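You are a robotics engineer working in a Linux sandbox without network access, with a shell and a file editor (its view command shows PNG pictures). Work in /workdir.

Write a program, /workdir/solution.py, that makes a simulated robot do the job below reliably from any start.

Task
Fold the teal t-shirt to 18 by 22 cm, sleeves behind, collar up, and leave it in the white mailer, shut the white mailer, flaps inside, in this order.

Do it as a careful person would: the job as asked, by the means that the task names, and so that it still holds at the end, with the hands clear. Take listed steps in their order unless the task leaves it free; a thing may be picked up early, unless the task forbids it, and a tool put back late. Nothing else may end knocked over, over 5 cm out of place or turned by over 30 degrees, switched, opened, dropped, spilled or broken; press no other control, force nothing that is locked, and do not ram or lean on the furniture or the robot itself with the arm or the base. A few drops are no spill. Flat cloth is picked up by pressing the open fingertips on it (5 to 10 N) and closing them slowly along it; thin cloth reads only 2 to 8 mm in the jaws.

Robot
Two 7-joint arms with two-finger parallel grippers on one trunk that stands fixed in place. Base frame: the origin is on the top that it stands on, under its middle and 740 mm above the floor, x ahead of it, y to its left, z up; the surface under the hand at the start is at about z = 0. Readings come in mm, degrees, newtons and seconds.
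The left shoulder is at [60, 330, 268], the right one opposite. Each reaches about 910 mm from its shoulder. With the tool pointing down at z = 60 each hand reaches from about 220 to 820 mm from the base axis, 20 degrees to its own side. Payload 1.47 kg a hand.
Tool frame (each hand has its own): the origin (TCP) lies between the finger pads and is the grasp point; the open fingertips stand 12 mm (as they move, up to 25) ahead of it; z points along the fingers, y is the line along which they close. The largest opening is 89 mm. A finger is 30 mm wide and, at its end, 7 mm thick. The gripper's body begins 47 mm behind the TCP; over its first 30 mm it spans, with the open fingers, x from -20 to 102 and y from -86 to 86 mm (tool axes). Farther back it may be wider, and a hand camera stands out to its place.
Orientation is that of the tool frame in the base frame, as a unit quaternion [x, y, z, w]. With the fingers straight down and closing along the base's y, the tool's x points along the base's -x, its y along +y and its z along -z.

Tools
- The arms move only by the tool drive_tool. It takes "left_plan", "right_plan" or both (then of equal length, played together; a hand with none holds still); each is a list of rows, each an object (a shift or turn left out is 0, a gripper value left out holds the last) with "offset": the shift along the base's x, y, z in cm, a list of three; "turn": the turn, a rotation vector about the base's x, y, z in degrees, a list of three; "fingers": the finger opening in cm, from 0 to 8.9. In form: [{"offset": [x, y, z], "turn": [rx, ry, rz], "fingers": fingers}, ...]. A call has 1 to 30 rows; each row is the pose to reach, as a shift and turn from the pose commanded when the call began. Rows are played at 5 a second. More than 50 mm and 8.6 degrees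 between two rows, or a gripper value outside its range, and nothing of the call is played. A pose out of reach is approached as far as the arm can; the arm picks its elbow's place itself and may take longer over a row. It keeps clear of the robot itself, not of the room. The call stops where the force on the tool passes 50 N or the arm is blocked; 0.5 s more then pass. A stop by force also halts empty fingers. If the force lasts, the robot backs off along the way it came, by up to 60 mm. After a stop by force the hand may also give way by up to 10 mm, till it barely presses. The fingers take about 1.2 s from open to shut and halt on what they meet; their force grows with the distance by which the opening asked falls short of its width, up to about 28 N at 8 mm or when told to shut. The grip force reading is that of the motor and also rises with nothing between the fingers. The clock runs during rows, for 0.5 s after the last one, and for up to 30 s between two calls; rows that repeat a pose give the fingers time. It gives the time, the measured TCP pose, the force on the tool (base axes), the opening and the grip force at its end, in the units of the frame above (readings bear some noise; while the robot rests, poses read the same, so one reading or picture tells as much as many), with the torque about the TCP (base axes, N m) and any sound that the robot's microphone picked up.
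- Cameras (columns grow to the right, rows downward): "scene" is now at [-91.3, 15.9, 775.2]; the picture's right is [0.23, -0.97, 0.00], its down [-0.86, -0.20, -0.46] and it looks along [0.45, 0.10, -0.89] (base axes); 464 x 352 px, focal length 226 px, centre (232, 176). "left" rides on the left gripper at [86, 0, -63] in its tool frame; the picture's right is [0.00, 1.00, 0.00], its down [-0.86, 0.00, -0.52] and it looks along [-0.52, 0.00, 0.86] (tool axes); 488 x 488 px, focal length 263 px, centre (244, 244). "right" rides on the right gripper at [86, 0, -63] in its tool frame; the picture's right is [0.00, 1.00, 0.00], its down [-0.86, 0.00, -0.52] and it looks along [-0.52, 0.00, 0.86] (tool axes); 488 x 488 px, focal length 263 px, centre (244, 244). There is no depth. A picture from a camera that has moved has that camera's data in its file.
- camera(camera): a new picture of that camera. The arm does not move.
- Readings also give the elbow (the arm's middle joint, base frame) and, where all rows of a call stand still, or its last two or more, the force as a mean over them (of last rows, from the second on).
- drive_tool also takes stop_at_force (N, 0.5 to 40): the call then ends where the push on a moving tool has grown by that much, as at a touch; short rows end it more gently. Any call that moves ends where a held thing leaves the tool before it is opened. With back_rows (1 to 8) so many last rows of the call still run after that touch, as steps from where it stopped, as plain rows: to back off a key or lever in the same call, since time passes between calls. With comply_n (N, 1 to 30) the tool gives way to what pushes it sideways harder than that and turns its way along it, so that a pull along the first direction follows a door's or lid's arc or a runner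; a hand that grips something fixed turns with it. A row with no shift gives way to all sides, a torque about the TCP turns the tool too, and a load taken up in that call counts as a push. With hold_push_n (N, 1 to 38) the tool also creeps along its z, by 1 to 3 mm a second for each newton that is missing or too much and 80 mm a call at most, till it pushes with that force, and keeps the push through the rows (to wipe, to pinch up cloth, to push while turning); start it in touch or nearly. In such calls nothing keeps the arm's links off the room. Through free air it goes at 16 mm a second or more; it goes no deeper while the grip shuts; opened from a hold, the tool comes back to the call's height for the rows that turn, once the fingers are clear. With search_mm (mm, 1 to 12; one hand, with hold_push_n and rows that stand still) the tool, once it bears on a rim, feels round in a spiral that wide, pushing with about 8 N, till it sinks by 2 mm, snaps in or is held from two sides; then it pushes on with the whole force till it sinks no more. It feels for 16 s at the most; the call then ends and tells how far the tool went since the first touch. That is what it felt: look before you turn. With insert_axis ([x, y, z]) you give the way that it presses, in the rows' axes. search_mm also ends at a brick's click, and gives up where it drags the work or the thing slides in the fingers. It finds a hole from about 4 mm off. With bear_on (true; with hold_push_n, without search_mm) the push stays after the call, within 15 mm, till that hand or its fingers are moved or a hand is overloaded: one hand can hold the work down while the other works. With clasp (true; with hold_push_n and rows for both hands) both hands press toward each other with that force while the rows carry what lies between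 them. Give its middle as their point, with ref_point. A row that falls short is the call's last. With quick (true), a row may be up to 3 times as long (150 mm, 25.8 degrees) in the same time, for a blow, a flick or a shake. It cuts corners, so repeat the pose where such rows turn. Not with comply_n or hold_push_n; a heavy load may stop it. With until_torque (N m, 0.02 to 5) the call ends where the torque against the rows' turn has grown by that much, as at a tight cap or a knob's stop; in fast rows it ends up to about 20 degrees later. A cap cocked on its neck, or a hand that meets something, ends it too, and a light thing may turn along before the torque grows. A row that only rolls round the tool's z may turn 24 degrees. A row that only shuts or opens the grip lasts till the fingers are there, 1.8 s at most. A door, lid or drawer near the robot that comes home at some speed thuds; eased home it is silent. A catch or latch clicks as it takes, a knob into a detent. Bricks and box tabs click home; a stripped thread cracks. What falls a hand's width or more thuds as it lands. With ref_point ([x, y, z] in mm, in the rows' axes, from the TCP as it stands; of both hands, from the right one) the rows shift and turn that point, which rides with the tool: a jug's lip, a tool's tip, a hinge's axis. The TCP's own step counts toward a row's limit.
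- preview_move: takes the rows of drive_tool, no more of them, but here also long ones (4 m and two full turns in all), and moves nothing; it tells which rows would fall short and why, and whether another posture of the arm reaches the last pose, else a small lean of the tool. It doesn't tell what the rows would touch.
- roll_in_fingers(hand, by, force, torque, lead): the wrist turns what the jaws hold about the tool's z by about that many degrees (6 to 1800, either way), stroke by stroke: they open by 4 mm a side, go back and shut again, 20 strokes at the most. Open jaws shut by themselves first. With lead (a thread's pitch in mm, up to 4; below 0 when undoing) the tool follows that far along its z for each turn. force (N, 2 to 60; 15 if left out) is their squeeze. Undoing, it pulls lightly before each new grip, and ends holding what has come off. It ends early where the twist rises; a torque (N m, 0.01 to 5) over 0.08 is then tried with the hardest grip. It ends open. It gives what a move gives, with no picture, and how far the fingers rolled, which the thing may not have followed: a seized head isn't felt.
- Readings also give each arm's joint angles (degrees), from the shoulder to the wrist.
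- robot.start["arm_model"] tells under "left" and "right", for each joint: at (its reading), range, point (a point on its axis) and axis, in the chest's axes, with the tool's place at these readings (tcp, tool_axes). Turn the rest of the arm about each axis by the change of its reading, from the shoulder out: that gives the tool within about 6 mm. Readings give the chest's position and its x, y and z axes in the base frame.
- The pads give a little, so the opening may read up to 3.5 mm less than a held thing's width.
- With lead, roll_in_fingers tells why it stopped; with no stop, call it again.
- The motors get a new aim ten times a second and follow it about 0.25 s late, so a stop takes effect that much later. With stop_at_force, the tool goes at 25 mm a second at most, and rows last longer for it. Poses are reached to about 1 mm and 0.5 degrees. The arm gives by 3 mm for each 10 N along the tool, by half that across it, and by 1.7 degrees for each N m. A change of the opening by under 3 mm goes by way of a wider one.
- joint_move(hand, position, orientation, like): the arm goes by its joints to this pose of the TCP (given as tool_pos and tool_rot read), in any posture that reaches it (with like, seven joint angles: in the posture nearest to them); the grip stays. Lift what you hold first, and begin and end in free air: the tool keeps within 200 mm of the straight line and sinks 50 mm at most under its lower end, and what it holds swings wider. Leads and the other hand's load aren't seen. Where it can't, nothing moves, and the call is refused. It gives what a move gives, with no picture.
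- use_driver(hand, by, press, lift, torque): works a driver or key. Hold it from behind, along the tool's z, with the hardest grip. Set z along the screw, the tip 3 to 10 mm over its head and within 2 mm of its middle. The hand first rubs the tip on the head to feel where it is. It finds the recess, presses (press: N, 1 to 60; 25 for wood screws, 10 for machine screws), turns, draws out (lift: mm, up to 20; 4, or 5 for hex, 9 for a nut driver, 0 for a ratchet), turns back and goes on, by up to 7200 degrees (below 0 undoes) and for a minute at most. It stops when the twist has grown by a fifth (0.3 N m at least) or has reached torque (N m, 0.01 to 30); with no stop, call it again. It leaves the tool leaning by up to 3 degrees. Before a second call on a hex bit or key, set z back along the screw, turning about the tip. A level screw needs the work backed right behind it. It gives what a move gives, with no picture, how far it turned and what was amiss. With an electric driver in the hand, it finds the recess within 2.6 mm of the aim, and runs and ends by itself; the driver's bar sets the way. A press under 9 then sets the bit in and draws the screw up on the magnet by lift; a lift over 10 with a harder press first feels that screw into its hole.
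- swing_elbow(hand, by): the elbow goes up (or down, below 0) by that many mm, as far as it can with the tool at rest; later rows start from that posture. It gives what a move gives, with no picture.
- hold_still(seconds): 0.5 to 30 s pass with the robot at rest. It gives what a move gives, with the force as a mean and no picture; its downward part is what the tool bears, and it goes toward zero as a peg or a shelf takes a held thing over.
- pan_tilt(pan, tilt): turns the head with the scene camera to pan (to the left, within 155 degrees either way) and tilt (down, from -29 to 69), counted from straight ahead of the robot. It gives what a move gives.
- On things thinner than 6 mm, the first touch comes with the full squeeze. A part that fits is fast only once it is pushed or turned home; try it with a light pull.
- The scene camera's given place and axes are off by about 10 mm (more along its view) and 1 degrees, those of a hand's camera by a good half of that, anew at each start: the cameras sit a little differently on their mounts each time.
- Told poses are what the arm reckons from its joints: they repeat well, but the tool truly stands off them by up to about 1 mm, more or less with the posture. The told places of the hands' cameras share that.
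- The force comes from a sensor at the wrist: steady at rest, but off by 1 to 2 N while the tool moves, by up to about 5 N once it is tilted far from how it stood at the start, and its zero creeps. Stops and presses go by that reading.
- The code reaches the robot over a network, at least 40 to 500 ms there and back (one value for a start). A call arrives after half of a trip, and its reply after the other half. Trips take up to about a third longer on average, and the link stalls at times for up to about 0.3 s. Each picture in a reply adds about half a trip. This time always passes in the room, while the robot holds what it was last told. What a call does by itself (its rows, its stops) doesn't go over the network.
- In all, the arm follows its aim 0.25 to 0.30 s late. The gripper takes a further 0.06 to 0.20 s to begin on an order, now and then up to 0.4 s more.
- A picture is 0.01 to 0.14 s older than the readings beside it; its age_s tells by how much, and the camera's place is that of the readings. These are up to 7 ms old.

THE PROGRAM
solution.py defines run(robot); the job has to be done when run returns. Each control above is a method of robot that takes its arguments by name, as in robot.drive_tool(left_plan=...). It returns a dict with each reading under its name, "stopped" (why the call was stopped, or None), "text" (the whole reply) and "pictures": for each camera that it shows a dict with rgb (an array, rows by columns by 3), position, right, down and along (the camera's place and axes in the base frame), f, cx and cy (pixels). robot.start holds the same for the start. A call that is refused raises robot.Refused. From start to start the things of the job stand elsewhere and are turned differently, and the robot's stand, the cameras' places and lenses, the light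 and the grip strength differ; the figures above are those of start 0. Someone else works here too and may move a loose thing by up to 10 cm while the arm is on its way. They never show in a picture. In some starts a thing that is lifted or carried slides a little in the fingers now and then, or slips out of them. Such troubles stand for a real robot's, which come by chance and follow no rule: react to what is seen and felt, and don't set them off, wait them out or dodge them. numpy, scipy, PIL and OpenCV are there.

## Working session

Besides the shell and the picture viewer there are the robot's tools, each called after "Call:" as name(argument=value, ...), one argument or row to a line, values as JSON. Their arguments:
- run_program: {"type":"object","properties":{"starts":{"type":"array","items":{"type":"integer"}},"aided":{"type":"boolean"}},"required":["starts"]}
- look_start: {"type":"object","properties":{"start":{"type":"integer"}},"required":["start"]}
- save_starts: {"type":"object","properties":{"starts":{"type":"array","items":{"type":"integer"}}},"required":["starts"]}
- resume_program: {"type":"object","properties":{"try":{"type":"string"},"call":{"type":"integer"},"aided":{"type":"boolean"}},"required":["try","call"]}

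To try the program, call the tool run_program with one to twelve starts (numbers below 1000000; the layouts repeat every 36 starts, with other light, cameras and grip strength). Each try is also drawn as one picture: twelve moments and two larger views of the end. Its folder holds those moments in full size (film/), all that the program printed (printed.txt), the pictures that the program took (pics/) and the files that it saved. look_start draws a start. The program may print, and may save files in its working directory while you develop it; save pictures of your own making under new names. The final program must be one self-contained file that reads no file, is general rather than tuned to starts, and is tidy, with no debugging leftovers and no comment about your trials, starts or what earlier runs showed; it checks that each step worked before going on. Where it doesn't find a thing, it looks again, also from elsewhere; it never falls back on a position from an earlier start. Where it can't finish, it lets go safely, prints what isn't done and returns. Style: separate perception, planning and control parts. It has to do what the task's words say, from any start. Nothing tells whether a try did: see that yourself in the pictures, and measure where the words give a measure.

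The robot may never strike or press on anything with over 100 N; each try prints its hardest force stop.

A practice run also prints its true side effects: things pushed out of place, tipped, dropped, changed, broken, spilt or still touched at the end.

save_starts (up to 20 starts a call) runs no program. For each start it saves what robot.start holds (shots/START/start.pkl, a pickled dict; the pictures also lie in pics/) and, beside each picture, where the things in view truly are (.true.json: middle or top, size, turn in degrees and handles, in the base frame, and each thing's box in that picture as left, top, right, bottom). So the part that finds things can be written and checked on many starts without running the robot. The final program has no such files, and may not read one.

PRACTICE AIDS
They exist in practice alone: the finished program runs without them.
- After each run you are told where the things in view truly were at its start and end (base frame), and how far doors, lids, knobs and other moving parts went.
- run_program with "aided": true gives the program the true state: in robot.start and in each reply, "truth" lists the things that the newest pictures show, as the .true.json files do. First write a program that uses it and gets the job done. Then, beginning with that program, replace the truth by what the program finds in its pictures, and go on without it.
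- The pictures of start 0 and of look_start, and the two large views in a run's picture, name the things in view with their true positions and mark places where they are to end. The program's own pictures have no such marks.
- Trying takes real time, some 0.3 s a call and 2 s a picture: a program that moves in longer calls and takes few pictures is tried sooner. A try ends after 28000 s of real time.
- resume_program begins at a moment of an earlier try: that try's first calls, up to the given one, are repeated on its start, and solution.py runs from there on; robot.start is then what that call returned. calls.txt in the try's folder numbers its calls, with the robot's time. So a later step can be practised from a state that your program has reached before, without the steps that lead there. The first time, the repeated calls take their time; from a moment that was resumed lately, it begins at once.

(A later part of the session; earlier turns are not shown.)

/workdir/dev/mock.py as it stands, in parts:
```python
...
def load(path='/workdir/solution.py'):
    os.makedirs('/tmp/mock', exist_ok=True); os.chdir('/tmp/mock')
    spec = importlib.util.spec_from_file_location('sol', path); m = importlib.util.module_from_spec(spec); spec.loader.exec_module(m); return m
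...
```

```bash
cd /workdir && cat runs/021_start0/log.txt; echo; echo =======; grep -v "view_mailer\|^joint" runs/021_start3/log.txt | tail -62
```

```text
get_ready<run t1  L 400,546,400 F-0,-0,-0 o88.8 R 400,71,340 F0,-0,0 o88.8 real1
joint t5  L 400,547,400 F0,0,0 o88.8 R 330,-100,380 F-0,-0,0 o88.8 real4
joint t9  L 440,380,400 F0,0,0 o88.8 R 330,-99,380 F0,-0,0 o88.8 real7
PIC 1 left get_ready box 288,311 -9.0
   = fit_mailer 302,316 -9.5
view_mailer<slide_mailer t15  L 380,345,380 F-0,-0,0 o88.8 R 400,-0,400 F-0,0,-0 o88.8 real12
PIC 2 left view_mailer box 288,311 -9.0
   = fit_mailer 283,309 -9.5
grip_and_slide<slide_mailer t18  L 396,289,93 F-0,0,0 o59.9 R 399,-0,400 F-0,-0,-0 o88.8 real16
grip_and_slide<slide_mailer t20  L 396,290,60 F0,-0,0 o59.9 R 399,-0,400 F-0,-0,-0 o88.8 real18
grip_and_slide<slide_mailer t22  L 396,290,60 F0,0,-0 o2.8 R 399,-0,400 F-0,-0,0 o88.8 real20
PIC 3 right grip_and_slide box 283,312 -9.0
   = fit_mailer None
grip_and_slide<slide_mailer t26  L 479,441,60 F-0,1,1 o3.1 R 399,-0,400 F-0,-0,-0 o88.8 real29
slide_mailer<run t29  L 478,440,300 F-0,0,-0 o44.0 R 399,-0,400 F0,-0,-0 o88.8 real32
view_mailer<slide_mailer t30  L 438,484,379 F0,0,-0 o88.8 R 399,-0,400 F-0,-0,0 o88.8 real34
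PIC 4 left view_mailer box 364,453 -5.0
   = fit_mailer 360,450 -5.5
survey<run t35  L 420,250,320 F-0,0,-0 o44.0 R 296,-40,403 F-0,0,0 o88.8 real38
joint t36  L 420,250,320 F-0,0,0 o44.0 R 296,-40,403 F-0,-0,-0 o88.8 real39
PIC 5 right survey 160,-46,1|194,-105,1|216,-141,5|112,19,1 neck 178,-169,1 top 73.0 box 364,453 -5.0
view_mailer<slide_mailer t39  L 433,484,380 F0,-0,-0 o88.8 R 400,0,400 F0,0,-0 o88.8 real43
PIC 6 left view_mailer box 364,453 -5.0
   = fit_mailer 359,451 -5.5
grip_and_slide<slide_mailer t43  L 473,439,92 F-0,0,-0 o59.9 R 400,-0,400 F0,0,0 o88.8 real46
grip_and_slide<slide_mailer t45  L 473,439,60 F0,0,0 o59.9 R 400,-0,400 F0,0,-0 o88.8 real48
grip_and_slide<slide_mailer t47  L 473,439,60 F-0,0,0 o2.8 R 400,-0,400 F0,-0,0 o88.8 real51
PIC 7 right grip_and_slide box 359,454 -5.0
   = fit_mailer None
grip_and_slide<slide_mailer t50  L 469,324,60 F-0,-0,0 o3.1 R 400,-0,400 F0,-0,0 o88.8 real59
slide_mailer<run t53  L 469,325,300 F-0,-0,-0 o44.0 R 400,-0,400 F0,-0,0 o88.8 real62
view_mailer<slide_mailer t55  L 425,364,380 F-0,-0,-0 o88.8 R 400,-0,400 F0,-0,0 o88.8 real64
PIC 8 left view_mailer box 355,329 0.0
   = fit_mailer 350,325 -0.5
run<<module> t59  L 500,560,380 F0,0,-0 o88.8 R 400,-0,400 F0,-0,-0 o88.8 real68
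PIC 9 left run box 355,329 0.0
   = fit_mailer None
view_mailer<slide_mailer t62  L 420,364,380 F0,0,0 o88.8 R 400,-0,400 F0,-0,0 o88.8 real72
PIC 10 left view_mailer box 355,329 0.0
   = fit_mailer 350,325 0.0
view_mailer<measure_mailer t66  L 421,285,380 F0,-0,-1 o88.8 R 400,-0,400 F0,0,-0 o88.8 real76
PIC 11 left view_mailer box 355,329 0.0
   = fit_mailer 363,332 0.0
view_mailer<measure_mailer t71  L 434,372,380 F-0,-0,-0 o88.8 R 400,-0,400 F0,0,0 o88.8 real82
PIC 12 left view_mailer box 355,329 0.0
   = fit_mailer 350,326 0.0
take_lid<shut t78  L 434,372,380 F0,-0,-0 o88.8 R 242,84,223 F0,-0,-0 o40.0 real90
take_lid<shut t82  L 434,372,380 F0,-0,0 o88.8 R 242,192,200 F0,-0,0 o2.8 real93
PIC 13 left take_lid box 357,333 0.0
   = fit_mailer 353,329 0.0
shut<run t87  L 292,576,248 F-0,-0,-0 o38.1 R 279,195,197 F0,-1,4 o3.1 real104
bend_flat<g t90  L 284,503,215 F1,-1,-0 o3.1 R 279,195,196 F0,-0,3 o3.1 real109
bend_flat<g t96  L 373,504,220 F-1,1,-0 o24.1 R 280,194,196 F0,-1,3 o3.1 real122
bend_flat<g t101  L 279,443,212 F2,1,-1 o50.4 R 278,194,196 F0,-2,4 o3.1 real131
bend_flat<g t102  L 286,442,212 F-1,-2,2 o9.5 R 279,195,196 F2,2,4 o2.8 real133
PIC 14 right g lid 13 right lid wing 172 box 358,336 0.0
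release_flat<g t109  L 322,528,202 F-0,-0,-0 o86.0 R 279,194,196 F0,-1,3 o3.1 real144
PIC 15 right g lid 12 right lid wing 99 box 361,335 0.0
shut<run t114  L 326,267,382 F0,0,-0 o37.5 R 279,194,196 F1,-0,3 o3.1 real154
bend_flat<g t117  L 309,267,314 F-2,-0,-1 o2.8 R 280,194,196 F2,0,3 o3.1 real158
bend_flat<g t123  L 387,267,323 F-0,0,-0 o24.1 R 279,194,196 F-0,-0,1 o3.1 real171
bend_flat<g t128  L 299,270,270 F19,11,14 o58.0 R 266,195,198 F-16,-8,6 o4.5 real179
bend_flat<g t129  L 306,269,268 F15,9,15 o56.8 R 271,195,197 F-11,-5,4 o3.6 real181
release_flat<g t132  L 354,267,332 F-0,0,-0 o86.0 R 279,194,196 F0,0,0 o3.1 real186
PIC 16 right g lid 12 tuck flap 65 right lid wing 99 box 359,335 0.0
bend_flat<g t136  L 299,269,271 F20,10,16 o57.7 R 267,195,198 F-16,-8,7 o4.5 real196
SETBACK stopped in row 2 (left hand): the held thing left the tool; the commanded pose is now the measured one
bend_flat<g t138 stopped in row 2 (left hand): the held thing left the tool; the commanded pose is now the  L 292,264,251 F1,-2,1 o45.1 R 271,196,197 F-0,2,-0 o3.1 real199

=======
   = fit_mailer 365,337 0.5
grip_and_slide<slide_mailer t17  L 479,337,92 F0,-0,0 o60.1 R 400,-0,400 F0,-0,-0 o88.9 real15
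grip_and_slide<slide_mailer t19  L 479,338,60 F0,0,0 o60.1 R 400,-0,400 F0,-0,0 o88.9 real17
grip_and_slide<slide_mailer t21  L 479,338,60 F-1,0,1 o2.7 R 400,-0,399 F0,0,0 o88.9 real20
PIC 3 right grip_and_slide box 365,335 1.0
   = fit_mailer None
grip_and_slide<slide_mailer t24  L 479,440,60 F0,0,0 o3.1 R 400,-0,399 F0,-0,0 o88.9 real27
slide_mailer<run t26  L 478,440,300 F0,0,-0 o44.1 R 400,-0,399 F0,0,0 o88.9 real29
   = fit_mailer 366,450 -4.5
survey<run t32  L 420,250,320 F0,0,0 o43.7 R 296,-40,403 F0,0,-0 o88.9 real34
PIC 5 right survey 160,-46,1|194,-105,1|216,-141,5|112,19,1 neck 178,-169,1 top 73.0 box 365,448 -5.0
   = fit_mailer 366,450 -4.5
grip_and_slide<slide_mailer t37  L 480,441,92 F0,0,0 o60.1 R 400,-0,400 F0,0,0 o88.9 real40
grip_and_slide<slide_mailer t39  L 479,441,60 F0,0,0 o60.1 R 400,-0,400 F0,0,-0 o88.9 real42
grip_and_slide<slide_mailer t41  L 479,441,60 F0,0,0 o2.7 R 400,-0,400 F0,-0,-0 o88.9 real44
PIC 7 right grip_and_slide box 366,448 -5.0
   = fit_mailer None
grip_and_slide<slide_mailer t43  L 468,325,60 F0,0,0 o3.1 R 400,-0,400 F0,-0,-0 o88.9 real50
slide_mailer<run t46  L 468,325,299 F0,0,-0 o44.1 R 400,-0,400 F-0,-0,-0 o88.9 real53
   = fit_mailer 356,325 0.0
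run<<module> t51  L 500,561,380 F0,0,0 o88.9 R 400,-0,400 F0,-0,0 o88.9 real58
PIC 9 left run box 355,323 0.0
   = fit_mailer None
   = fit_mailer 356,325 0.0
   = fit_mailer 355,320 0.0
   = fit_mailer 356,325 0.0
take_lid<shut t70  L 425,361,380 F1,0,-0 o88.9 R 242,78,222 F3,-2,-0 o39.8 real77
take_lid<shut t73  L 425,361,380 F0,0,0 o88.9 R 241,186,200 F3,-2,-0 o2.7 real82
PIC 13 left take_lid box 356,326 0.0
   = fit_mailer 356,330 -0.5
shut<run t77  L 289,571,248 F1,0,-1 o37.4 R 275,190,196 F2,-2,0 o3.1 real90
bend_flat<g t80  L 281,499,216 F2,-1,-1 o3.1 R 276,190,196 F3,-1,-0 o3.1 real96
bend_flat<g t86  L 369,501,220 F2,-0,-1 o24.2 R 275,190,196 F3,-1,0 o3.1 real109
bend_flat<g t90  L 274,439,212 F4,1,-2 o50.3 R 274,190,196 F0,-3,1 o3.1 real116
bend_flat<g t92  L 283,438,212 F1,-2,1 o9.8 R 277,190,195 F4,1,-1 o3.1 real118
PIC 14 right g lid 13 right lid wing 172 box 355,332 0.0
release_flat<g t97  L 318,525,202 F2,-1,-2 o85.4 R 275,190,196 F3,-2,0 o3.1 real129
PIC 15 right g lid 12 right lid wing 98 box 358,331 -1.0
shut<run t101  L 321,262,381 F0,0,-0 o37.8 R 275,190,196 F3,-1,0 o3.1 real136
bend_flat<g t105  L 304,263,314 F-0,-0,-0 o3.1 R 276,190,196 F4,-1,-0 o3.1 real141
bend_flat<g t110  L 382,262,323 F1,0,-1 o24.2 R 275,190,196 F2,-1,0 o3.1 real151
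bend_flat<g t114  L 287,262,261 F4,1,3 o50.3 R 274,190,196 F0,-2,0 o3.1 real157
bend_flat<g t115  L 294,262,258 F-1,-1,1 o9.0 R 276,190,195 F4,-0,-1 o3.1 real161
PIC 16 right g lid 13 tuck flap 172 right lid wing 96 box 356,332 0.0
lower_lid<g t118  L 295,262,258 F0,-0,1 o9.0 R 258,138,215 F2,-2,-1 o0.0 real165
lower_lid<g t121  L 295,264,259 F1,5,2 o9.4 R 314,169,201 F3,-6,-1 o0.0 real170
lower_lid<g t122  L 295,264,259 F0,5,2 o9.4 R 314,176,201 F4,-6,-0 o0.0 real173
lower_lid<g t128  L 399,264,188 F1,4,3 o9.4 R 380,176,134 F3,-6,-0 o0.0 real182
lower_lid<g t129  L 399,263,188 F2,2,3 o9.0 R 378,125,136 F3,-1,-0 o0.0 real185
lower_lid<g t131  L 423,262,152 F2,0,2 o9.0 R 378,125,136 F3,-1,-1 o0.0 real189
PIC 17 right g lid 61 tuck flap 172 left lid wing 87 right lid wing 96 box 353,332 0.0
shut<run t134  L 423,264,151 F4,1,-1 o9.0 R 358,195,147 F-2,-2,4 o0.0 real194
release_flat<g t138  L 515,263,160 F1,0,-1 o86.2 R 360,194,145 F2,-1,2 o0.0 real202
PIC 18 right g lid 63 tuck flap 104 left lid wing 88 right lid wing 96 box 351,332 1.0
shut<run t142  L 505,378,290 F0,0,-0 o88.9 R 360,194,144 F2,-1,2 o0.0 real207
press_home<shut t143  L 506,378,290 F0,0,-0 o88.9 R 369,194,127 F1,-0,1 o0.0 real208
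press_home<shut t145  L 506,378,290 F0,-0,-0 o88.9 R 381,194,81 F0,-2,7 o0.0 real213
PIC 19 left press_home lid 90 tuck flap 104 left lid wing 88 right lid wing 96 box 355,331 2.0
press_home<shut t148  L 506,378,290 F1,0,-0 o88.9 R 381,193,140 F2,-1,-0 o0.0 real218
PIC 20 left press_home lid 90 tuck flap 103 left lid wing 88 right lid wing 96 box 355,331 2.0
   = lid_shift 0.0
back_off<run t154  L 505,378,399 F0,0,-0 o69.8 R 380,94,186 F2,-1,-0 o70.6 real223
```

```bash
cd /workdir && tail -22 runs/021_start4/log.txt; echo ======; tail -22 runs/021_start7/log.txt; cat dev/e9.py; ls runs/021_start0 runs/021_start0/film
```

```text
   = fit_mailer 350,324 0.0
view_mailer<measure_mailer t64  L 420,363,379 F0,0,0 o88.3 R 399,0,400 F0,0,-0 o88.8 real71
PIC 12 left view_mailer box 355,325 0.0
   = fit_mailer 359,325 0.0
take_lid<shut t71  L 420,364,379 F-0,-0,0 o88.3 R 240,80,222 F0,1,-0 o39.6 real78
take_lid<shut t74  L 420,364,379 F0,-0,0 o88.3 R 240,188,200 F0,1,0 o2.8 real83
PIC 13 left take_lid box 355,329 0.0
   = fit_mailer 359,328 -0.5
shut<run t79  L 288,571,249 F0,0,0 o37.5 R 274,191,196 F-0,1,0 o3.2 real92
bend_flat<g t82  L 279,499,215 F0,-0,-0 o3.2 R 274,191,196 F0,2,0 o3.2 real98
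bend_flat<g t88  L 367,500,220 F-0,-1,0 o23.9 R 274,190,196 F-0,0,0 o3.2 real110
bend_flat<g t92  L 273,438,212 F2,1,-1 o50.4 R 273,190,196 F-2,-1,1 o3.2 real117
bend_flat<g t94  L 282,438,211 F0,-1,3 o9.7 R 275,190,196 F0,1,0 o3.2 real119
PIC 14 right g lid 13 right lid wing 172 box 354,332 0.0
release_flat<g t100  L 317,524,202 F0,0,0 o86.0 R 274,190,196 F-0,1,0 o3.2 real130
PIC 15 right g lid 12 right lid wing 99 box 355,331 0.0
shut<run t105  L 321,263,382 F0,-0,-0 o38.4 R 274,190,196 F0,1,0 o3.2 real138
bend_flat<g t108  L 304,262,314 F-1,2,0 o3.2 R 274,190,196 F2,-0,0 o3.2 real144
bend_flat<g t114  L 381,263,323 F-0,-0,-0 o23.9 R 274,190,196 F0,2,0 o3.2 real155
bend_flat<g t119  L 292,264,268 F17,5,11 o55.9 R 261,191,197 F-16,-8,6 o4.4 real163
SETBACK stopped in row 2 (left hand): the held thing left the tool; the commanded pose is now the measured one
bend_flat<g t120 stopped in row 2 (left hand): the held thing left the tool; the commanded pose is now the  L 295,262,262 F-2,-1,4 o30.4 R 274,191,196 F1,2,0 o3.2 real166
======
   = fit_mailer 355,318 0.5
view_mailer<measure_mailer t77  L 425,359,380 F0,0,-1 o88.8 R 401,-1,400 F0,-0,-0 o88.8 real83
PIC 12 left view_mailer box 354,323 0.0
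   = fit_mailer 355,324 0.5
take_lid<shut t85  L 425,358,380 F0,-0,-0 o88.8 R 243,75,222 F0,0,0 o40.0 real89
take_lid<shut t88  L 425,358,380 F0,-0,-0 o88.8 R 242,182,200 F0,0,0 o2.7 real92
PIC 13 left take_lid box 355,324 0.0
   = fit_mailer 356,324 1.0
shut<run t94  L 287,564,249 F-0,2,0 o38.3 R 277,183,196 F-0,-0,1 o3.2 real102
bend_flat<g t97  L 279,491,215 F1,1,0 o3.2 R 277,183,196 F0,0,1 o3.2 real107
bend_flat<g t104  L 367,494,219 F-1,2,1 o24.0 R 277,183,196 F-0,-0,1 o3.2 real119
bend_flat<g t108  L 274,431,212 F2,2,-1 o50.5 R 276,183,196 F-2,-1,1 o3.2 real127
bend_flat<g t110  L 282,431,211 F-1,-0,2 o9.7 R 278,183,196 F-0,2,0 o3.2 real130
PIC 14 right g lid 13 right lid wing 172 box 355,326 1.0
release_flat<g t117  L 316,518,202 F-0,1,-0 o86.4 R 277,183,196 F0,1,0 o3.2 real142
PIC 15 right g lid 12 right lid wing 100 box 356,325 1.0
shut<run t122  L 322,254,382 F0,0,-0 o37.5 R 277,183,196 F0,1,1 o3.2 real151
bend_flat<g t125  L 306,256,314 F0,0,-0 o2.7 R 278,183,196 F0,0,1 o3.2 real156
bend_flat<g t131  L 383,256,323 F-0,2,-1 o24.0 R 277,183,196 F-0,-0,0 o3.2 real168
bend_flat<g t135  L 296,259,269 F20,10,14 o57.5 R 264,184,197 F-17,-7,5 o4.3 real176
SETBACK stopped in row 1 (left hand): the held thing left the tool; the commanded pose is now the measured one
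bend_flat<g t136 stopped in row 1 (left hand): the held thing left the tool; the commanded pose is now the  L 292,255,265 F-2,-1,6 o42.4 R 267,184,196 F1,2,0 o3.2 real178
def run(robot):
    k = which(robot)
    A = Arms(robot); home(A); B = Box((320, 380), 90)
    robot.pan_tilt(pan=38, tilt=55)
    def look(*cams):
        for c in cams or ('right',): snap(A, c, 'm'); parts(A)
    def go(tag, **kw): tq(brief(path(A, **kw), tag))
    PH = 14
    far2 = {6: 0, 8: 0, 10: 0, 11: 160}[k]; near = {6: 100, 8: 112, 10: 112, 11: 100}[k]
    def rgrip(phi): return B.p(phi, 140, -137, 0), side(B, 'right', phi)
    p, R = rgrip(0)
    u, n = B.ax(PH)
    Rl = side(B, 'left', PH, 25); cl = B.p(PH, 150, 132, 0); pl = cl + 18 * B.Y - Rl.apply([0, 0, 24])
    go('near', left=[([380, 560, 450], tool(-110), 40), (pl - Rl.apply([0, 0, 80]), Rl)], right=[([380, -50, 300], tool(-120), 40), (p - R.apply([0, 0, 110]), R)])
    go('grip', step=30, right=[(p, R), (None, None, 0)])
    go('lid', right=[rgrip(t) for t in (5, 10, PH)]); look()
    # far wing
    go('lgrip', step=30, left=[(pl, Rl), (None, None, 0)])
    ax = np.cross(B.Y, n)
    for a, b in ((0, 40), (40, 120)):
        go('turn%d' % b, left=[turned(cl, ax, t, pl, Rl) for t in np.arange(a + 8, b + 1, 8)])
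    q, Rq = turned(cl, ax, 64, pl, Rl)
    go('ease', left=[turned(cl, ax, t, pl, Rl) for t in np.arange(112, 63, -8)] + [(None, None, 24), (q - Rq.apply([0, 0, 60]), None, None, 2)]); look()
    if far2:
        Rl2 = side(B, 'left', PH, 15); c2 = B.p(PH, 160, 132, 0)
        go('stage2', step=25, left=[(tip_at(c2, B.Y, n, Rl2, 60, 34) + 40 * B.Y, Rl2, 0)] + [(tip_at(c2, B.Y, n, Rl2, t, 34), Rl2) for t in np.linspace(60, far2, 9)]); look()
        go('back', step=25, left=[(tip_at(c2, B.Y, n, Rl2, t, 34), Rl2) for t in np.linspace(far2, 60, 5)] + [(tip_at(c2, B.Y, n, Rl2, 60, 34) + 40 * B.Y,)]); look()
    else:
        Rl2 = side(B, 'left', PH, 15); c2 = B.p(PH, 150, 132, 0)
        def at2(a, b, o=50): return c2 + a * B.Y + (b - o / 2 - 3.5) * n - Rl2.apply([0, 0, 23])
        go('stage2', step=15, left=[(at2(55, 30), Rl2, 50), (at2(20, 30), Rl2), (at2(0, 33), Rl2), (at2(-20, 31), Rl2), (at2(-34, 25), Rl2), (at2(-42, 22), Rl2)]); look()
        pp = c2 - 42 * B.Y + 3.5 * n - Rl2.apply([0, 0, 24])
        go('pinch', left=[(pp, Rl2, 0), (None, None, 0)]); look()
        go('free', step=25, left=[(pp + 30 * n, Rl2, 76, 5), (pp + 30 * n + 85 * B.Y,)]); look()
    # tuck flap
    Rt = frame(-u, B.Y); ct = B.p(PH, 224, -65, 0); pt = ct + (14 + 24) * u
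    go('to tuck', left=[(B.p(PH, 330, 200, 30), Rt, 36), (pt + 70 * u, Rt), (pt, Rt, None, 3), (None, None, 0)])
    ax = np.cross(u, n)
    for a, b in ((0, 40), (40, 96)):
        go('turn%d' % b, left=[turned(ct, ax, t, pt, Rt) for t in np.arange(a + 8, b + 1, 8)])
    q, Rq = turned(ct, ax, 48, pt, Rt)
    go('ease', left=[turned(ct, ax, t, pt, Rt) for t in np.arange(88, 47, -8)] + [(None, None, 24), (q - Rq.apply([0, 0, 60]), None, None, 2)]); look()
    o = 50
    def at(a, b, o=o): return ct + a * u + (b - o / 2 - 3.5) * n - Rt.apply([0, 0, 23])
    go('stage2', step=15, left=[(at(55, 33), Rt, o), (at(25, 33), Rt), (at(0, 38), Rt), (at(-20, 36), Rt), (at(-36, 28), Rt), (at(-44, 24), Rt)]); look()
    def lpinch(phi): return B.p(phi, 224 - 21, -65, 3.5), frame(-B.ax(phi)[0], B.Y)
    go('pinch', left=[lpinch(PH) + (0,), (None, None, 0)]); look()
    # near wing
    Rr = side(B, 'right', PH); cr = B.p(PH, 150, -132, 0)
    P = lambda t, r=34, back=0: (tip_at(cr, -B.Y, n, Rr, t, r, back=back), Rr)
    go('roff', step=25, right=[(None, None, 20), P(0, 70, -7), P(0, 70, 14) + (0,), P(0, 34, 12)])
    go('sweep', step=12, right=[P(0, 34, 0), P(20, 37), P(40, 41), P(60, 40), P(80, 36)]); look('left')
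    go('sweep', step=12, right=[P(t) for t in np.linspace(90, near, 5)]); look()
    def P2(phi, t, r=34): return tip_at(B.p(phi, 150, -132, 0), -B.Y, B.ax(phi)[1], side(B, 'right', PH), t, r), side(B, 'right', PH)
    for a, b in ((PH, 34), (34, 42), (42, 50)):
        ts = np.arange(a + 4, b + 1, 4)
        r = path(A, left=[lpinch(t) for t in ts], right=[P2(t, 102) for t in ts]); tq(brief(r, 'lower%d' % b)); look()
        if r['stopped']: return
    go('back', step=25, right=[(P2(50, 102)[0] - 50 * B.Y,)]); look()
    r = path(A, left=[lpinch(t) for t in (54, 58, 62)]); tq(brief(r, 'lower62')); look()
    if r['stopped']: return
    Rp = frame(B.Y * 0.9 - B.Z * 0.42, B.Z)
    def press(phi, gap=0): return B.p(phi, 140, -112, -10 - gap) - Rp.apply([0, 0, 24]), Rp
    go('press', step=25, right=[(press(62, 40)[0] - 60 * B.Y, Rp), press(62, 40), press(62)])
    p, R = lpinch(62)
    go('release', step=25, left=[(p + 38 * B.ax(62)[1], R, 86, 5), (p + 38 * B.ax(62)[1] + 80 * B.ax(62)[0], R), (B.w(170, 60, 260), tool(-150))]); look('left')
    for a, b in ((62, 74), (74, 80), (80, 91)):
        go('shut%d' % b, right=[press(t) for t in np.linspace(a, b, 5)]); look('left')
    go('off', step=25, right=[press(90, 60)]); look('left')
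    robot.hold_still(seconds=10); look('left', 'scene')
runs/021_start0:
calls.txt
film
film.png
log.txt
p01_left_get_ready.pkl
p02_left_view_mailer.pkl
p03_right_grip_and_slide.pkl
p04_left_view_mailer.pkl
p05_right_survey.pkl
p06_left_view_mailer.pkl
p07_right_grip_and_slide.pkl
p08_left_view_mailer.pkl
p09_left_run.pkl
p10_left_view_mailer.pkl
p11_left_view_mailer.pkl
p12_left_view_mailer.pkl
p13_left_take_lid.pkl
p14_right_g.pkl
p15_right_g.pkl
p16_right_g.pkl
pics
printed.txt
rec.pkl
solution.py

runs/021_start0/film:
00_0s.png
01_11s.png
02_18s.png
03_35s.png
04_50s.png
05_59s.png
06_78s.png
07_87s.png
08_102s.png
09_117s.png
10_123s.png
11_138s.png
```

```bash
cd /workdir && python3 - <<'E'
import pickle
d=pickle.load(open('runs/021_start0/p16_right_g.pkl','rb'))
for t in d['truth']:
    if 'mailer' in t['name']: print({k:v for k,v in t.items() if k!='box'})
E
cat dev/pm.py; python3 dev/pm.py pics/m.png 3 1 runs/021_start0/film/10_123s.png runs/021_start0/film/11_138s.png runs/021_start4/film/11*.png runs/021_start0/p15_right_g.pkl runs/021_start0/p16_right_g.pkl runs/021_start3/p16_right_g.pkl
```

```text
{'name': 'white mailer inside', 'top': [355.0, 335.0, 3.0], 'size': [242.0, 201.0], 'yaw': 90.0}
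{'name': 'white mailer', 'centre': [359.0, 335.0, 2.0], 'size': [286.0, 228.0, 3.0], 'yaw': 90.0, 'tilt': 0, 'foot_top_z': [0.0, 3.0]}
{'name': 'white mailer left lid wing', 'centre': [274.0, 181.0, 177.0], 'handles': [[281.0, 162.0, 205.0]], 'moves': 'turns', 'axis': [0.23, 0.0, 0.97], 'pivot': [272.0, 203.0, 167.0], 'now': -0.5, 'shut_open': [90.0, 0.0]}
{'name': 'white mailer tuck flap', 'centre': [323.0, 335.0, 284.0], 'handles': [[340.0, 335.0, 287.0]], 'moves': 'turns', 'axis': [0.0, 1.0, 0.0], 'pivot': [297.0, 335.0, 278.0], 'now': 65.2, 'shut_open': [90.0, 0.0]}
{'name': 'white mailer lid', 'centre': [272.0, 335.0, 169.0], 'moves': 'turns', 'axis': [0.0, 1.0, 0.0], 'pivot': [247.0, 335.0, 60.0], 'now': 12.0, 'shut_open': [90.0, 0.0]}
{'name': 'white mailer left wall top', 'centre': [360.0, 195.0, 60.0], 'moves': 'turns', 'axis': [-1.0, 0.0, 0.0], 'pivot': [360.0, 192.0, 60.0], 'now': 89.6, 'shut_open': [90.0, 0.0]}
{'name': 'white mailer left inner wall', 'centre': [360.0, 199.0, 31.0], 'handles': [[360.0, 200.0, 10.0]], 'moves': 'turns', 'axis': [-1.0, 0.0, 0.0], 'pivot': [360.0, 199.0, 60.0], 'now': 89.7, 'shut_open': [90.0, 0.0]}
{'name': 'white mailer left outer wall', 'centre': [360.0, 192.0, 31.0], 'moves': 'turns', 'axis': [-1.0, 0.0, 0.0], 'pivot': [360.0, 192.0, 2.0], 'now': 89.5, 'shut_open': [90.0, 0.0]}
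{'name': 'white mailer back wall', 'centre': [246.0, 335.0, 31.0], 'moves': 'turns', 'axis': [0.0, 1.0, 0.0], 'pivot': [245.0, 335.0, 2.0], 'now': 91.1, 'shut_open': [90.0, 0.0]}
{'name': 'white mailer right lid wing', 'centre': [295.0, 464.0, 172.0], 'handles': [[319.0, 461.0, 196.0]], 'moves': 'turns', 'axis': [-0.23, 0.0, -0.97], 'pivot': [271.0, 467.0, 168.0], 'now': 99.3, 'shut_open': [90.0, 0.0]}
{'name': 'white mailer front wall', 'centre': [474.0, 336.0, 30.0], 'moves': 'turns', 'axis': [0.0, -1.0, 0.0], 'pivot': [473.0, 336.0, 2.0], 'now': 89.4, 'shut_open': [90.0, 0.0]}
{'name': 'white mailer right wall top', 'centre': [359.0, 476.0, 60.0], 'moves': 'turns', 'axis': [1.0, 0.0, 0.0], 'pivot': [359.0, 479.0, 60.0], 'now': 89.6, 'shut_open': [90.0, 0.0]}
{'name': 'white mailer right inner wall', 'centre': [359.0, 472.0, 31.0], 'handles': [[359.0, 471.0, 10.0]], 'moves': 'turns', 'axis': [1.0, 0.0, 0.0], 'pivot': [359.0, 472.0, 60.0], 'now': 89.7, 'shut_open': [90.0, 0.0]}
{'name': 'white mailer right outer wall', 'centre': [359.0, 479.0, 31.0], 'moves': 'turns', 'axis': [1.0, 0.0, 0.0], 'pivot': [359.0, 479.0, 2.0], 'now': 89.5, 'shut_open': [90.0, 0.0]}
"""montage of the pickled pictures: pm.py out cols scale files..."""
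import sys, pickle
from PIL import Image, ImageDraw
out=sys.argv[1]; cols=int(sys.argv[2]); sc=float(sys.argv[3]); fs=sys.argv[4:]
ims=[Image.fromarray(pickle.load(open(f,'rb'))['pic']['rgb']) for f in fs]
w=int(max(i.width for i in ims)*sc); h=int(max(i.height for i in ims)*sc)
W=Image.new('RGB',(w*cols,h*((len(ims)+cols-1)//cols)))
for k,(i,f) in enumerate(zip(ims,fs)):
    i=i.resize((int(i.width*sc),int(i.height*sc)),Image.LANCZOS)
    ImageDraw.Draw(i).text((3,3),'/'.join(f.split('/')[-2:])[:-4],fill=(255,0,0))
    W.paste(i,((k%cols)*w,(k//cols)*h))
W.save(out)Traceback (most recent call last):
  File "/workdir/dev/pm.py", line 5, in <module>
    ims=[Image.fromarray(pickle.load(open(f,'rb'))['pic']['rgb']) for f in fs]
                         ~~~~~~~~~~~^^^^^^^^^^^^^^
_pickle.UnpicklingError: A load persistent id instruction was encountered, but no persistent_load function was specified.
```

View /workdir/pics/m.png

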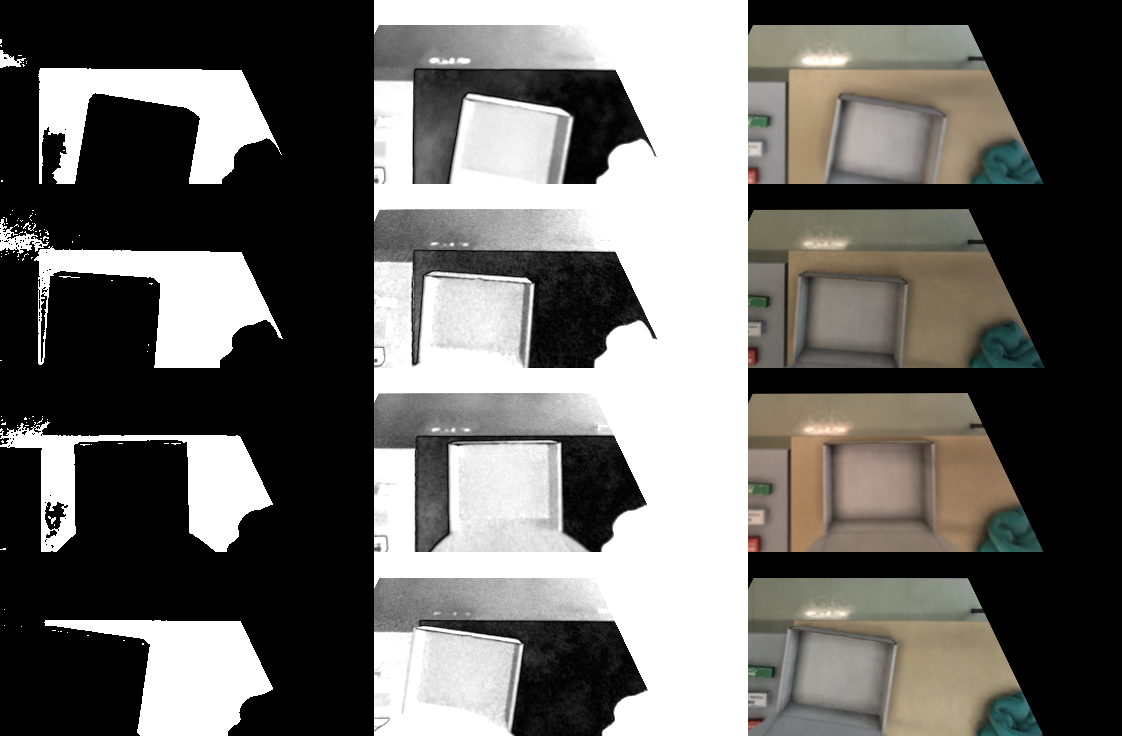

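```bash
cd /workdir && sed -i "s#^ims=.*#ims=[Image.open(f).convert('RGB') if f.endswith('png') else Image.fromarray(pickle.load(open(f,'rb'))['pic']['rgb']) for f in fs]#" dev/pm.py && python3 dev/pm.py pics/m.png 3 0.9 runs/021_start0/film/10_123s.png runs/021_start0/film/11_138s.png runs/021_start4/film/11*.png runs/021_start0/p15_right_g.pkl runs/021_start0/p16_right_g.pkl runs/021_start3/p16_right_g.pkl
```

```text
(no output)
```

View /workdir/pics/m.png

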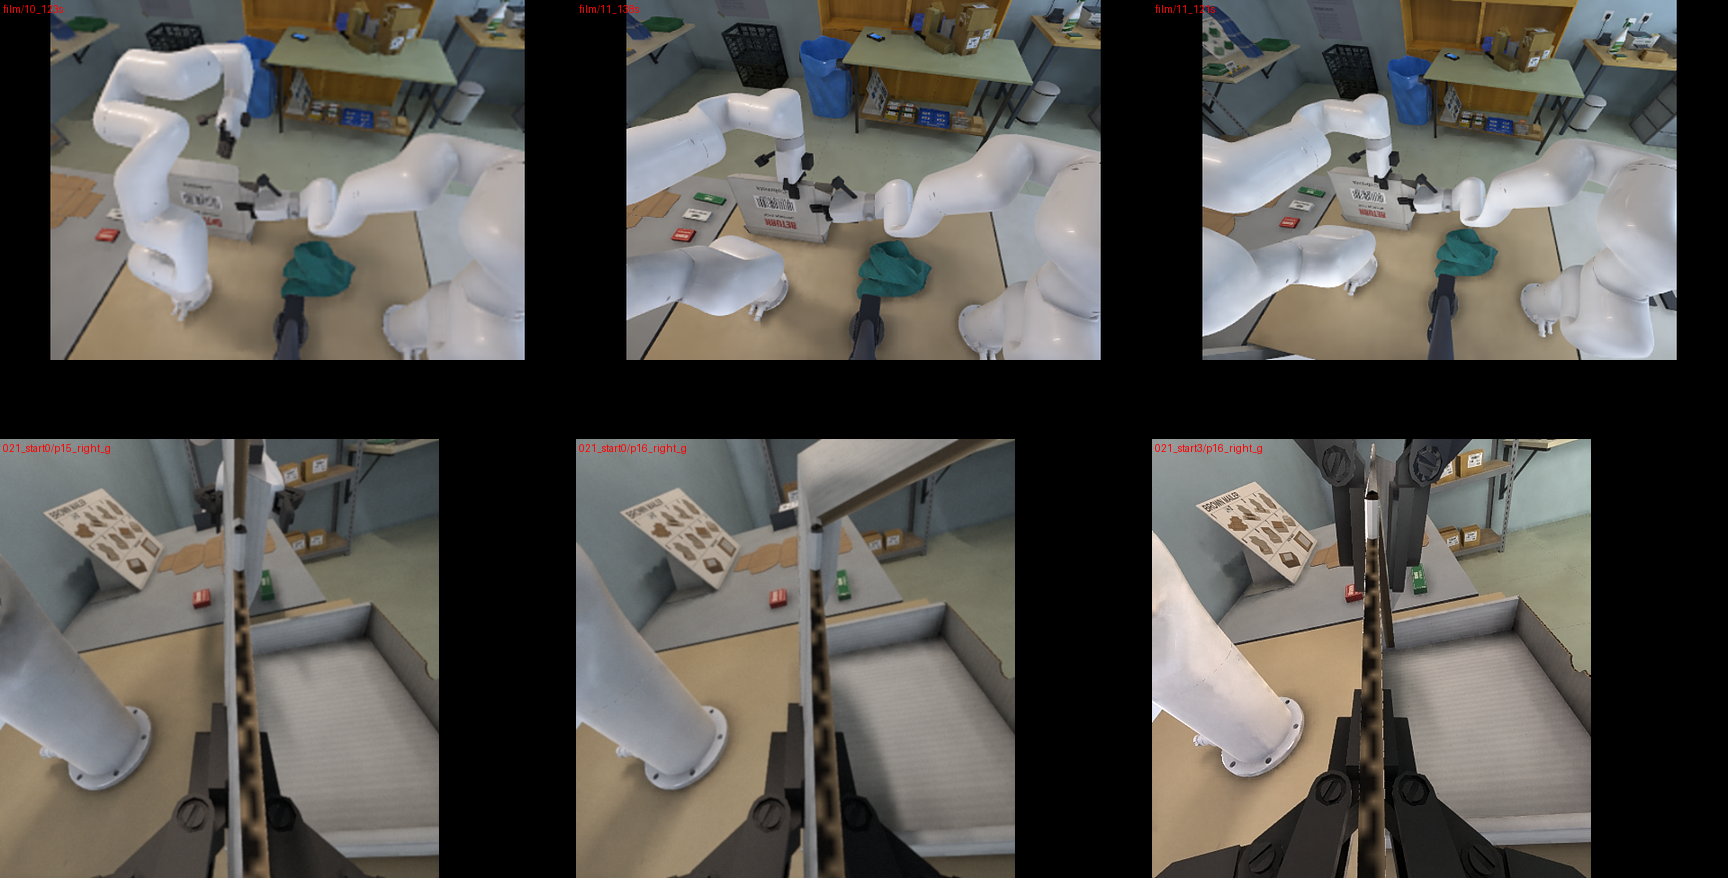

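```bash
cd /workdir && grep -l "^pinch\|stage2" runs/*/log.txt runs/*/printed.txt 2>/dev/null; for f in $(grep -l "^free" runs/*/log.txt runs/*/printed.txt 2>/dev/null); do echo == $f; grep -A1 "^stage2\|^pinch\|^free\|^lower\|^release" $f | cut -c1-170 | grep -v '^--' | head -24; done | head -90
```

```text
runs/009_start10/log.txt
runs/009_start11/log.txt
runs/009_start6/log.txt
runs/009_start8/log.txt
runs/011_start11/log.txt
runs/011_start6/log.txt
runs/011_start8/log.txt
runs/012_start11/log.txt
runs/012_start6/log.txt
== runs/009_start10/log.txt
pinch20 t=29.0  | l [291.5, 508.0, 272.0] F[1.5, 8.6, 3.1] o3.1 g25.4 | r [265.8, 264.9, 183.9] F[-2.6, -7.9, -0.1] o30.9 g14.9 real 58
      T [-0.05, -0.22, 0.19] [0.14, 0.04, 0.23] elb [143.0, 397.7, 545.9] [127.0, -201.1, 528.0] []
free t=33.0  | l [291.3, 505.0, 271.9] F[-0.3, 2.0, 4.1] o3.1 g25.5 | r [280.2, 188.1, 180.7] F[0.6, -0.6, 0.3] o50.4 g0.1 real 70
      T [0.05, -0.18, 0.33] [-0.03, 0.04, 0.07] elb [141.0, 396.9, 547.2] [119.0, -240.9, 546.1] []
pinch20 t=55.0  | l [294.2, 381.8, 257.4] F[3.0, 2.1, 23.8] o70.3 g15.9 | r [255.5, 268.6, 183.7] F[-2.3, 0.6, -13.9] o45.1 g21.7 real 126
      T [-0.13, 0.65, 0.02] [0.72, 0.63, 0.4] elb [-29.9, 333.0, 552.0] [127.9, -200.2, 526.9] []
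free t=58.3 stopped in row 8 (left hand): the held thing left the tool; the commanded pose is now the  | l [330.1, 380.6, 304.8] F[0.1, 1.0, 2.1] o51.7 g1.1 | r [260.9, 2
      T [-0.05, 0.08, -0.01] [0.04, 0.0, 0.09] elb [4.1, 333.1, 560.0] [124.0, -204.0, 530.1] []
pinch20 t=71.4  | l [269.9, 489.5, 196.6] F[-0.6, 1.2, -0.3] o20.4 g0.0 | r [261.2, 270.0, 195.0] F[0.6, -1.2, 0.8] o44.3 g20.1 real 169
      T [-0.12, -0.03, 0.13] [0.22, -0.21, -0.1] elb [147.0, 399.1, 544.1] [124.0, -203.9, 529.9] []
free t=74.8  | l [283.5, 569.8, 191.0] F[-0.9, 1.3, 0.3] o50.4 g0.1 | r [261.2, 269.9, 195.0] F[0.6, -1.0, 1.0] o44.1 g20.8 real 177
      T [-0.04, -0.07, 0.16] [0.13, -0.26, -0.11] elb [197.1, 445.8, 505.0] [124.2, -204.9, 529.9] []
free t=78.1  | l [283.7, 569.0, 190.7] F[-0.8, 1.6, 0.2] o50.4 g0.0 | r [274.7, 189.7, 188.8] F[0.5, -0.3, 0.0] o50.0 g0.1 real 185
      T [-0.07, -0.06, 0.15] [0.0, 0.04, 0.07] elb [197.1, 445.8, 505.0] [116.1, -247.0, 548.2] []
== runs/009_start11/log.txt
pinch30 t=25.4  | l [292.2, 507.4, 272.8] F[3.2, 8.7, 3.5] o3.2 g24.5 | r [269.4, 264.3, 182.4] F[-3.5, -7.2, 1.4] o37.2 g9.3 real 50
      T [-0.03, -0.07, 0.05] [-0.03, -0.01, 0.28] elb [143.1, 398.0, 546.1] [127.0, -199.1, 527.0] []
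free t=27.9  | l [292.0, 504.0, 272.5] F[1.1, 0.6, 4.4] o3.2 g24.1 | r [284.6, 186.8, 179.6] F[0.4, 0.2, 1.1] o50.0 g0.5 real 59
      T [0.15, 0.01, 0.08] [-0.17, -0.02, 0.07] elb [141.2, 395.8, 546.8] [121.2, -240.0, 544.9] []
pinch30 t=44.4  | l [298.5, 382.8, 254.6] F[1.7, 6.3, 22.9] o70.7 g15.1 | r [255.8, 265.9, 183.5] F[-3.3, -1.9, -11.0] o44.4 g17.0 real 105
      T [-0.11, 0.52, 0.09] [0.6, 0.97, 0.18] elb [-24.1, 332.9, 554.2] [127.0, -200.9, 527.9] []
free t=47.1 stopped in row 9 (right hand): the held thing left the tool; the commanded pose is now the | l [330.7, 380.2, 295.2] F[0.4, 0.6, 1.5] o51.2 g0.0 | r [260.7, 2
      T [-0.07, -0.02, 0.02] [-0.13, -0.08, -0.08] elb [3.9, 332.7, 560.0] [124.0, -203.9, 529.8] []
pinch30 t=57.7  | l [275.7, 491.1, 196.2] F[-2.1, 5.9, 3.2] o29.6 g0.0 | r [267.0, 248.4, 190.8] F[1.9, -3.9, 2.6] o6.5 g26.2 real 146
      T [0.06, -0.15, 0.39] [0.39, 0.14, -0.6] elb [153.1, 402.1, 540.9] [122.9, -213.9, 535.1] []
free t=60.2  | l [289.2, 569.5, 189.9] F[-0.6, 0.3, 0.5] o49.1 g0.1 | r [264.4, 250.6, 192.0] F[1.6, 0.8, 4.0] o5.6 g25.8 real 153
      T [-0.03, 0.02, -0.03] [-0.33, -0.08, -0.15] elb [201.1, 449.0, 502.0] [121.9, -213.9, 535.0] []
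free t=62.7  | l [289.6, 569.3, 189.9] F[0.0, 0.9, 0.8] o49.6 g0.1 | r [278.5, 170.0, 185.7] F[0.2, 0.4, 0.8] o49.6 g0.0 real 160
      T [0.0, 0.01, -0.03] [-0.13, -0.03, 0.03] elb [201.1, 449.0, 502.0] [114.0, -255.0, 551.1] []
== runs/009_start6/log.txt
pinch20 t=25.9  | l [292.1, 508.0, 272.1] F[0.7, 7.2, 3.2] o3.3 g25.2 | r [265.4, 264.7, 184.0] F[-3.6, -8.2, 0.1] o30.7 g14.3 real 51
      T [-0.08, -0.21, 0.4] [0.12, -0.05, 0.22] elb [142.9, 398.1, 545.9] [126.1, -201.1, 528.0] []
pinch10 t=27.6  | l [291.5, 507.3, 272.3] F[-1.4, 5.6, 3.9] o3.3 g24.9 | r [263.6, 264.0, 184.6] F[-0.2, -5.2, -3.1] o30.7 g14.2 real 57
      T [0.02, -0.21, 0.23] [0.04, -0.04, 0.07] elb [141.9, 396.9, 546.1] [123.8, -202.0, 529.1] []
pinch0 t=34.1  | l [291.4, 507.5, 272.3] F[-2.2, 6.2, 3.9] o3.3 g24.9 | r [262.3, 264.3, 184.7] F[0.2, -6.3, -3.0] o30.4 g14.3 real 73
      T [0.07, -0.27, 0.18] [0.1, 0.04, 0.03] elb [143.1, 397.0, 546.1] [123.8, -202.0, 529.1] []
free t=37.4  | l [291.6, 505.2, 272.0] F[-1.1, 1.1, 4.1] o3.3 g24.9 | r [273.9, 187.1, 182.8] F[0.1, 0.4, 0.1] o56.4 g1.4 real 82
      T [0.08, -0.17, 0.45] [-0.02, -0.01, 0.01] elb [141.0, 395.9, 547.2] [116.1, -244.0, 548.0] []
pinch20 t=55.1  | l [292.3, 382.0, 250.4] F[0.4, 2.4, 9.9] o46.5 g15.4 | r [257.1, 267.3, 188.2] F[-2.9, -1.1, 0.0] o9.6 g27.7 real 133
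      T [0.15, 0.3, 0.07] [-0.14, 0.24, 0.17] elb [-30.1, 332.2, 552.0] [123.9, -204.0, 530.0] []
pinch10 t=56.8  | l [288.9, 382.1, 251.8] F[5.8, 5.0, 6.1] o45.9 g15.8 | r [255.4, 267.6, 189.2] F[-6.2, -5.3, 0.4] o9.6 g27.7 real 138
      T [0.14, 0.12, 0.08] [-0.09, -0.19, 0.16] elb [-36.0, 336.0, 550.0] [123.9, -204.0, 530.0] []
pinch0 t=63.8  | l [286.3, 381.8, 253.0] F[1.1, 2.7, 9.4] o31.7 g15.2 | r [258.8, 267.3, 188.1] F[-2.7, -2.1, 0.0] o9.6 g28.2 real 154
      T [0.24, 0.13, -0.01] [-0.04, 0.25, 0.05] elb [-37.9, 336.1, 549.0] [125.0, -203.0, 530.1] []
free t=67.4  | l [327.9, 380.1, 317.8] F[-0.6, -0.4, -0.3] o65.3 g0.0 | r [259.5, 268.0, 189.1] F[-0.5, 0.6, 1.3] o9.6 g28.0 real 165
      T [0.07, -0.06, -0.01] [0.03, -0.13, 0.0] elb [0.0, 336.0, 559.8] [125.0, -203.0, 530.1] []
pinch20 t=78.1  | l [269.7, 494.4, 197.7] F[-3.1, 8.3, 0.5] o35.3 g14.1 | r [262.2, 264.9, 190.6] F[1.1, -7.6, 5.9] o9.6 g27.4 real 195
      T [-0.17, 0.02, 0.01] [0.23, 0.05, -0.14] elb [152.9, 402.1, 541.1] [124.1, -205.9, 531.0] []
pinch10 t=79.8  | l [266.6, 493.9, 198.5] F[-2.1, 8.4, -0.1] o33.7 g14.4 | r [261.5, 264.7, 191.0] F[0.4, -8.8, 6.4] o9.6 g27.5 real 199
      T [-0.16, -0.08, 0.24] [0.29, -0.08, 0.05] elb [150.2, 400.9, 543.1] [124.1, -205.9, 531.0] []
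pinch0 t=86.3  | l [264.5, 493.9, 199.8] F[-1.8, 8.1, -1.4] o33.3 g14.5 | r [261.1, 264.5, 191.2] F[-0.4, -9.9, 6.9] o9.6 g27.6 real 212
      T [-0.09, -0.08, 0.29] [0.33, -0.09, 0.05] elb [148.1, 399.9, 543.9] [124.1, -205.9, 531.0] []
free t=89.6  | l [278.4, 570.5, 194.3] F[-2.2, -0.6, 0.4] o56.8 g1.3 | r [259.7, 268.1, 190.5] F[0.8, 0.2, 3.7] o9.6 g28.3 real 220
      T [0.1, -0.13, 0.31] [-0.24, -0.12, -0.09] elb [202.0, 442.9, 503.9] [124.2, -203.9, 530.0] []
== runs/009_start8/log.txt
pinch20 t=25.7  | l [292.2, 507.1, 272.2] F[1.8, 6.8, 3.7] o3.2 g25.3 | r [265.5, 264.6, 184.4] F[-3.4, -8.3, 0.4] o30.4 g14.6 real 50
      T [0.0, -0.11, 0.05] [0.1, -0.01, 0.05] elb [141.1, 397.9, 545.9] [128.2, -202.0, 527.9] []
pinch10 t=27.4  | l [291.6, 506.4, 272.2] F[-0.3, 6.1, 4.2] o3.2 g25.8 | r [263.4, 264.3, 184.9] F[-0.5, -6.1, -2.0] o30.4 g14.5 real 56
      T [0.01, -0.12, -0.1] [0.11, -0.04, -0.07] elb [141.1, 396.9, 546.1] [125.9, -203.0, 529.1] []
pinch0 t=33.9  | l [291.5, 506.1, 272.1] F[-0.7, 5.1, 4.5] o3.2 g25.2 | r [261.8, 264.0, 185.4] F[0.2, -5.2, -1.8] o30.4 g14.2 real 72
      T [0.01, -0.1, -0.18] [0.06, 0.01, -0.11] elb [141.1, 396.9, 546.1] [126.1, -203.9, 530.0] []
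free t=37.4  | l [292.0, 504.7, 272.1] F[0.6, 1.0, 4.5] o2.9 g25.1 | r [273.5, 187.0, 183.8] F[-0.7, 0.0, 0.0] o54.7 g1.6 real 82
      T [0.08, -0.02, 0.17] [0.02, -0.04, -0.13] elb [140.0, 397.0, 547.0] [116.8, -245.0, 548.0] []
pinch20 t=66.5  | l [292.3, 381.4, 250.2] F[0.9, 3.4, 8.1] o46.4 g15.4 | r [257.2, 267.0, 188.6] F[-3.6, -3.1, 0.0] o9.2 g28.2 real 157
      T [0.1, 0.3, 0.17] [-0.05, 0.26, 0.0] elb [-30.0, 336.0, 552.0] [123.0, -203.0, 530.2] []
pinch10 t=68.3  | l [289.5, 381.5, 251.5] F[5.6, 2.7, 6.8] o46.4 g15.2 | r [255.5, 267.2, 189.3] F[-5.9, -5.0, 0.8] o9.2 g27.8 real 162
      T [0.08, 0.15, 0.17] [-0.03, -0.08, -0.03] elb [-35.2, 336.1, 550.1] [122.0, -203.9, 530.2] []
pinch0 t=75.5 stopped in row 3 (left hand): the held thing left the tool; the commanded pose is now the  | l [286.6, 380.6, 253.8] F[-0.7, -0.1, 4.0] o32.0 g14.9 | r [259
      T [0.03, 0.19, 0.05] [0.01, -0.09, -0.12] elb [-40.1, 336.0, 548.0] [123.1, -202.9, 530.0] []
free t=78.2  | l [330.5, 381.0, 322.0] F[0.1, 0.1, -0.3] o50.4 g0.3 | r [257.4, 267.4, 189.4] F[-1.0, 0.2, 2.4] o9.2 g27.9 real 187
      T [-0.03, 0.01, 0.0] [-0.04, -0.1, -0.19] elb [1.1, 335.9, 560.0] [122.1, -202.9, 529.9] []
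pinch20 t=89.3  | l [270.1, 493.7, 196.6] F[-2.0, 8.6, 0.2] o36.7 g14.8 | r [261.8, 263.8, 190.6] F[0.5, -8.4, 7.2] o9.2 g28.7 real 214
      T [-0.26, 0.16, -0.18] [0.2, 0.05, -0.37] elb [154.1, 402.0, 541.2] [122.0, -204.9, 531.1] []
pinch10 t=91.1  | l [266.4, 493.1, 198.2] F[-0.2, 8.2, 0.2] o35.6 g14.1 | r [260.6, 263.4, 191.0] F[-0.6, -10.3, 8.2] o9.2 g27.8 real 219
      T [-0.16, 0.1, -0.04] [0.37, -0.1, -0.14] elb [150.0, 399.9, 543.1] [123.2, -205.0, 530.9] []
pinch0 t=97.6  | l [264.2, 493.3, 198.8] F[0.8, 8.9, -0.2] o35.6 g14.5 | r [260.1, 263.5, 191.2] F[-1.2, -10.3, 8.5] o9.2 g28.2 real 230
      T [-0.26, 0.13, 0.06] [0.27, -0.11, -0.02] elb [148.9, 400.1, 543.0] [123.1, -206.0, 531.2] []
free t=100.3  | l [278.0, 570.3, 193.4] F[-0.1, -0.3, -0.1] o50.4 g0.4 | r [259.1, 267.7, 190.1] F[0.5, 0.3, 4.8] o9.2 g28.3 real 237
      T [0.0, 0.02, 0.0] [-0.22, -0.13, -0.2] elb [201.0, 443.0, 504.0] [122.0, -203.9, 530.0] []
== runs/012_start6/log.txt
stage2 t=35.6  | l [237.5, 493.3, 212.8] F[-0.5, 0.7, -0.7] o50.5 g0.6 | r [238.7, 242.6, 195.7] F[-1.6, -2.0, 1.6] o3.3 g25.0 real 58
      T [0.12, -0.05, 0.41] [-0.04, -0.31, 0.24] elb [169.9, 422.1, 529.1] [107.9, -227.0, 543.0] []
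pinch t=37.1  | l [246.5, 493.8, 211.0] F[-3.6, -0.8, 3.2] o9.6 g23.5 | r [240.9, 242.8, 195.2] F[0.2, 1.1, 0.1] o3.3 g25.0 real 62
      T [0.14, 0.04, 0.44] [0.01, -0.14, 0.01] elb [175.0, 424.0, 525.9] [109.0, -225.8, 542.8] []
free t=39.9  | l [276.5, 578.8, 204.0] F[-1.9, -0.8, 0.1] o75.9 g0.1 | r [240.1, 242.9, 195.4] F[-0.1, 0.6, 0.8] o3.3 g25.4 real 68
      T [0.05, -0.04, 0.31] [-0.12, -0.26, 0.06] elb [215.0, 482.1, 471.9] [109.0, -225.8, 542.8] []
stage2 t=60.0  | l [251.8, 316.3, 259.9] F[2.7, -0.2, 4.0] o50.5 g1.3 | r [238.7, 243.1, 195.3] F[-2.5, 0.1, 0.0] o3.3 g25.3 real 112
      T [0.0, -0.23, 0.03] [0.06, -0.22, 0.09] elb [-115.1, 344.9, 509.1] [108.2, -227.0, 543.0] []
pinch t=62.0  | l [258.2, 315.8, 256.0] F[0.3, 0.1, 0.3] o9.2 g27.1 | r [240.4, 242.9, 195.6] F[-0.2, 0.5, 0.8] o3.3 g25.7 real 118
```

```bash
cd /workdir && python3 dev/pm.py pics/m.png 3 1.2 runs/021_start0/p09_left_run.pkl runs/021_start0/p03_right*.pkl runs/021_start0/p12_left*.pkl runs/021_start3/p17*.pkl runs/021_start3/p18*.pkl runs/021_start3/p20*.pkl
```

```text
(no output)
```

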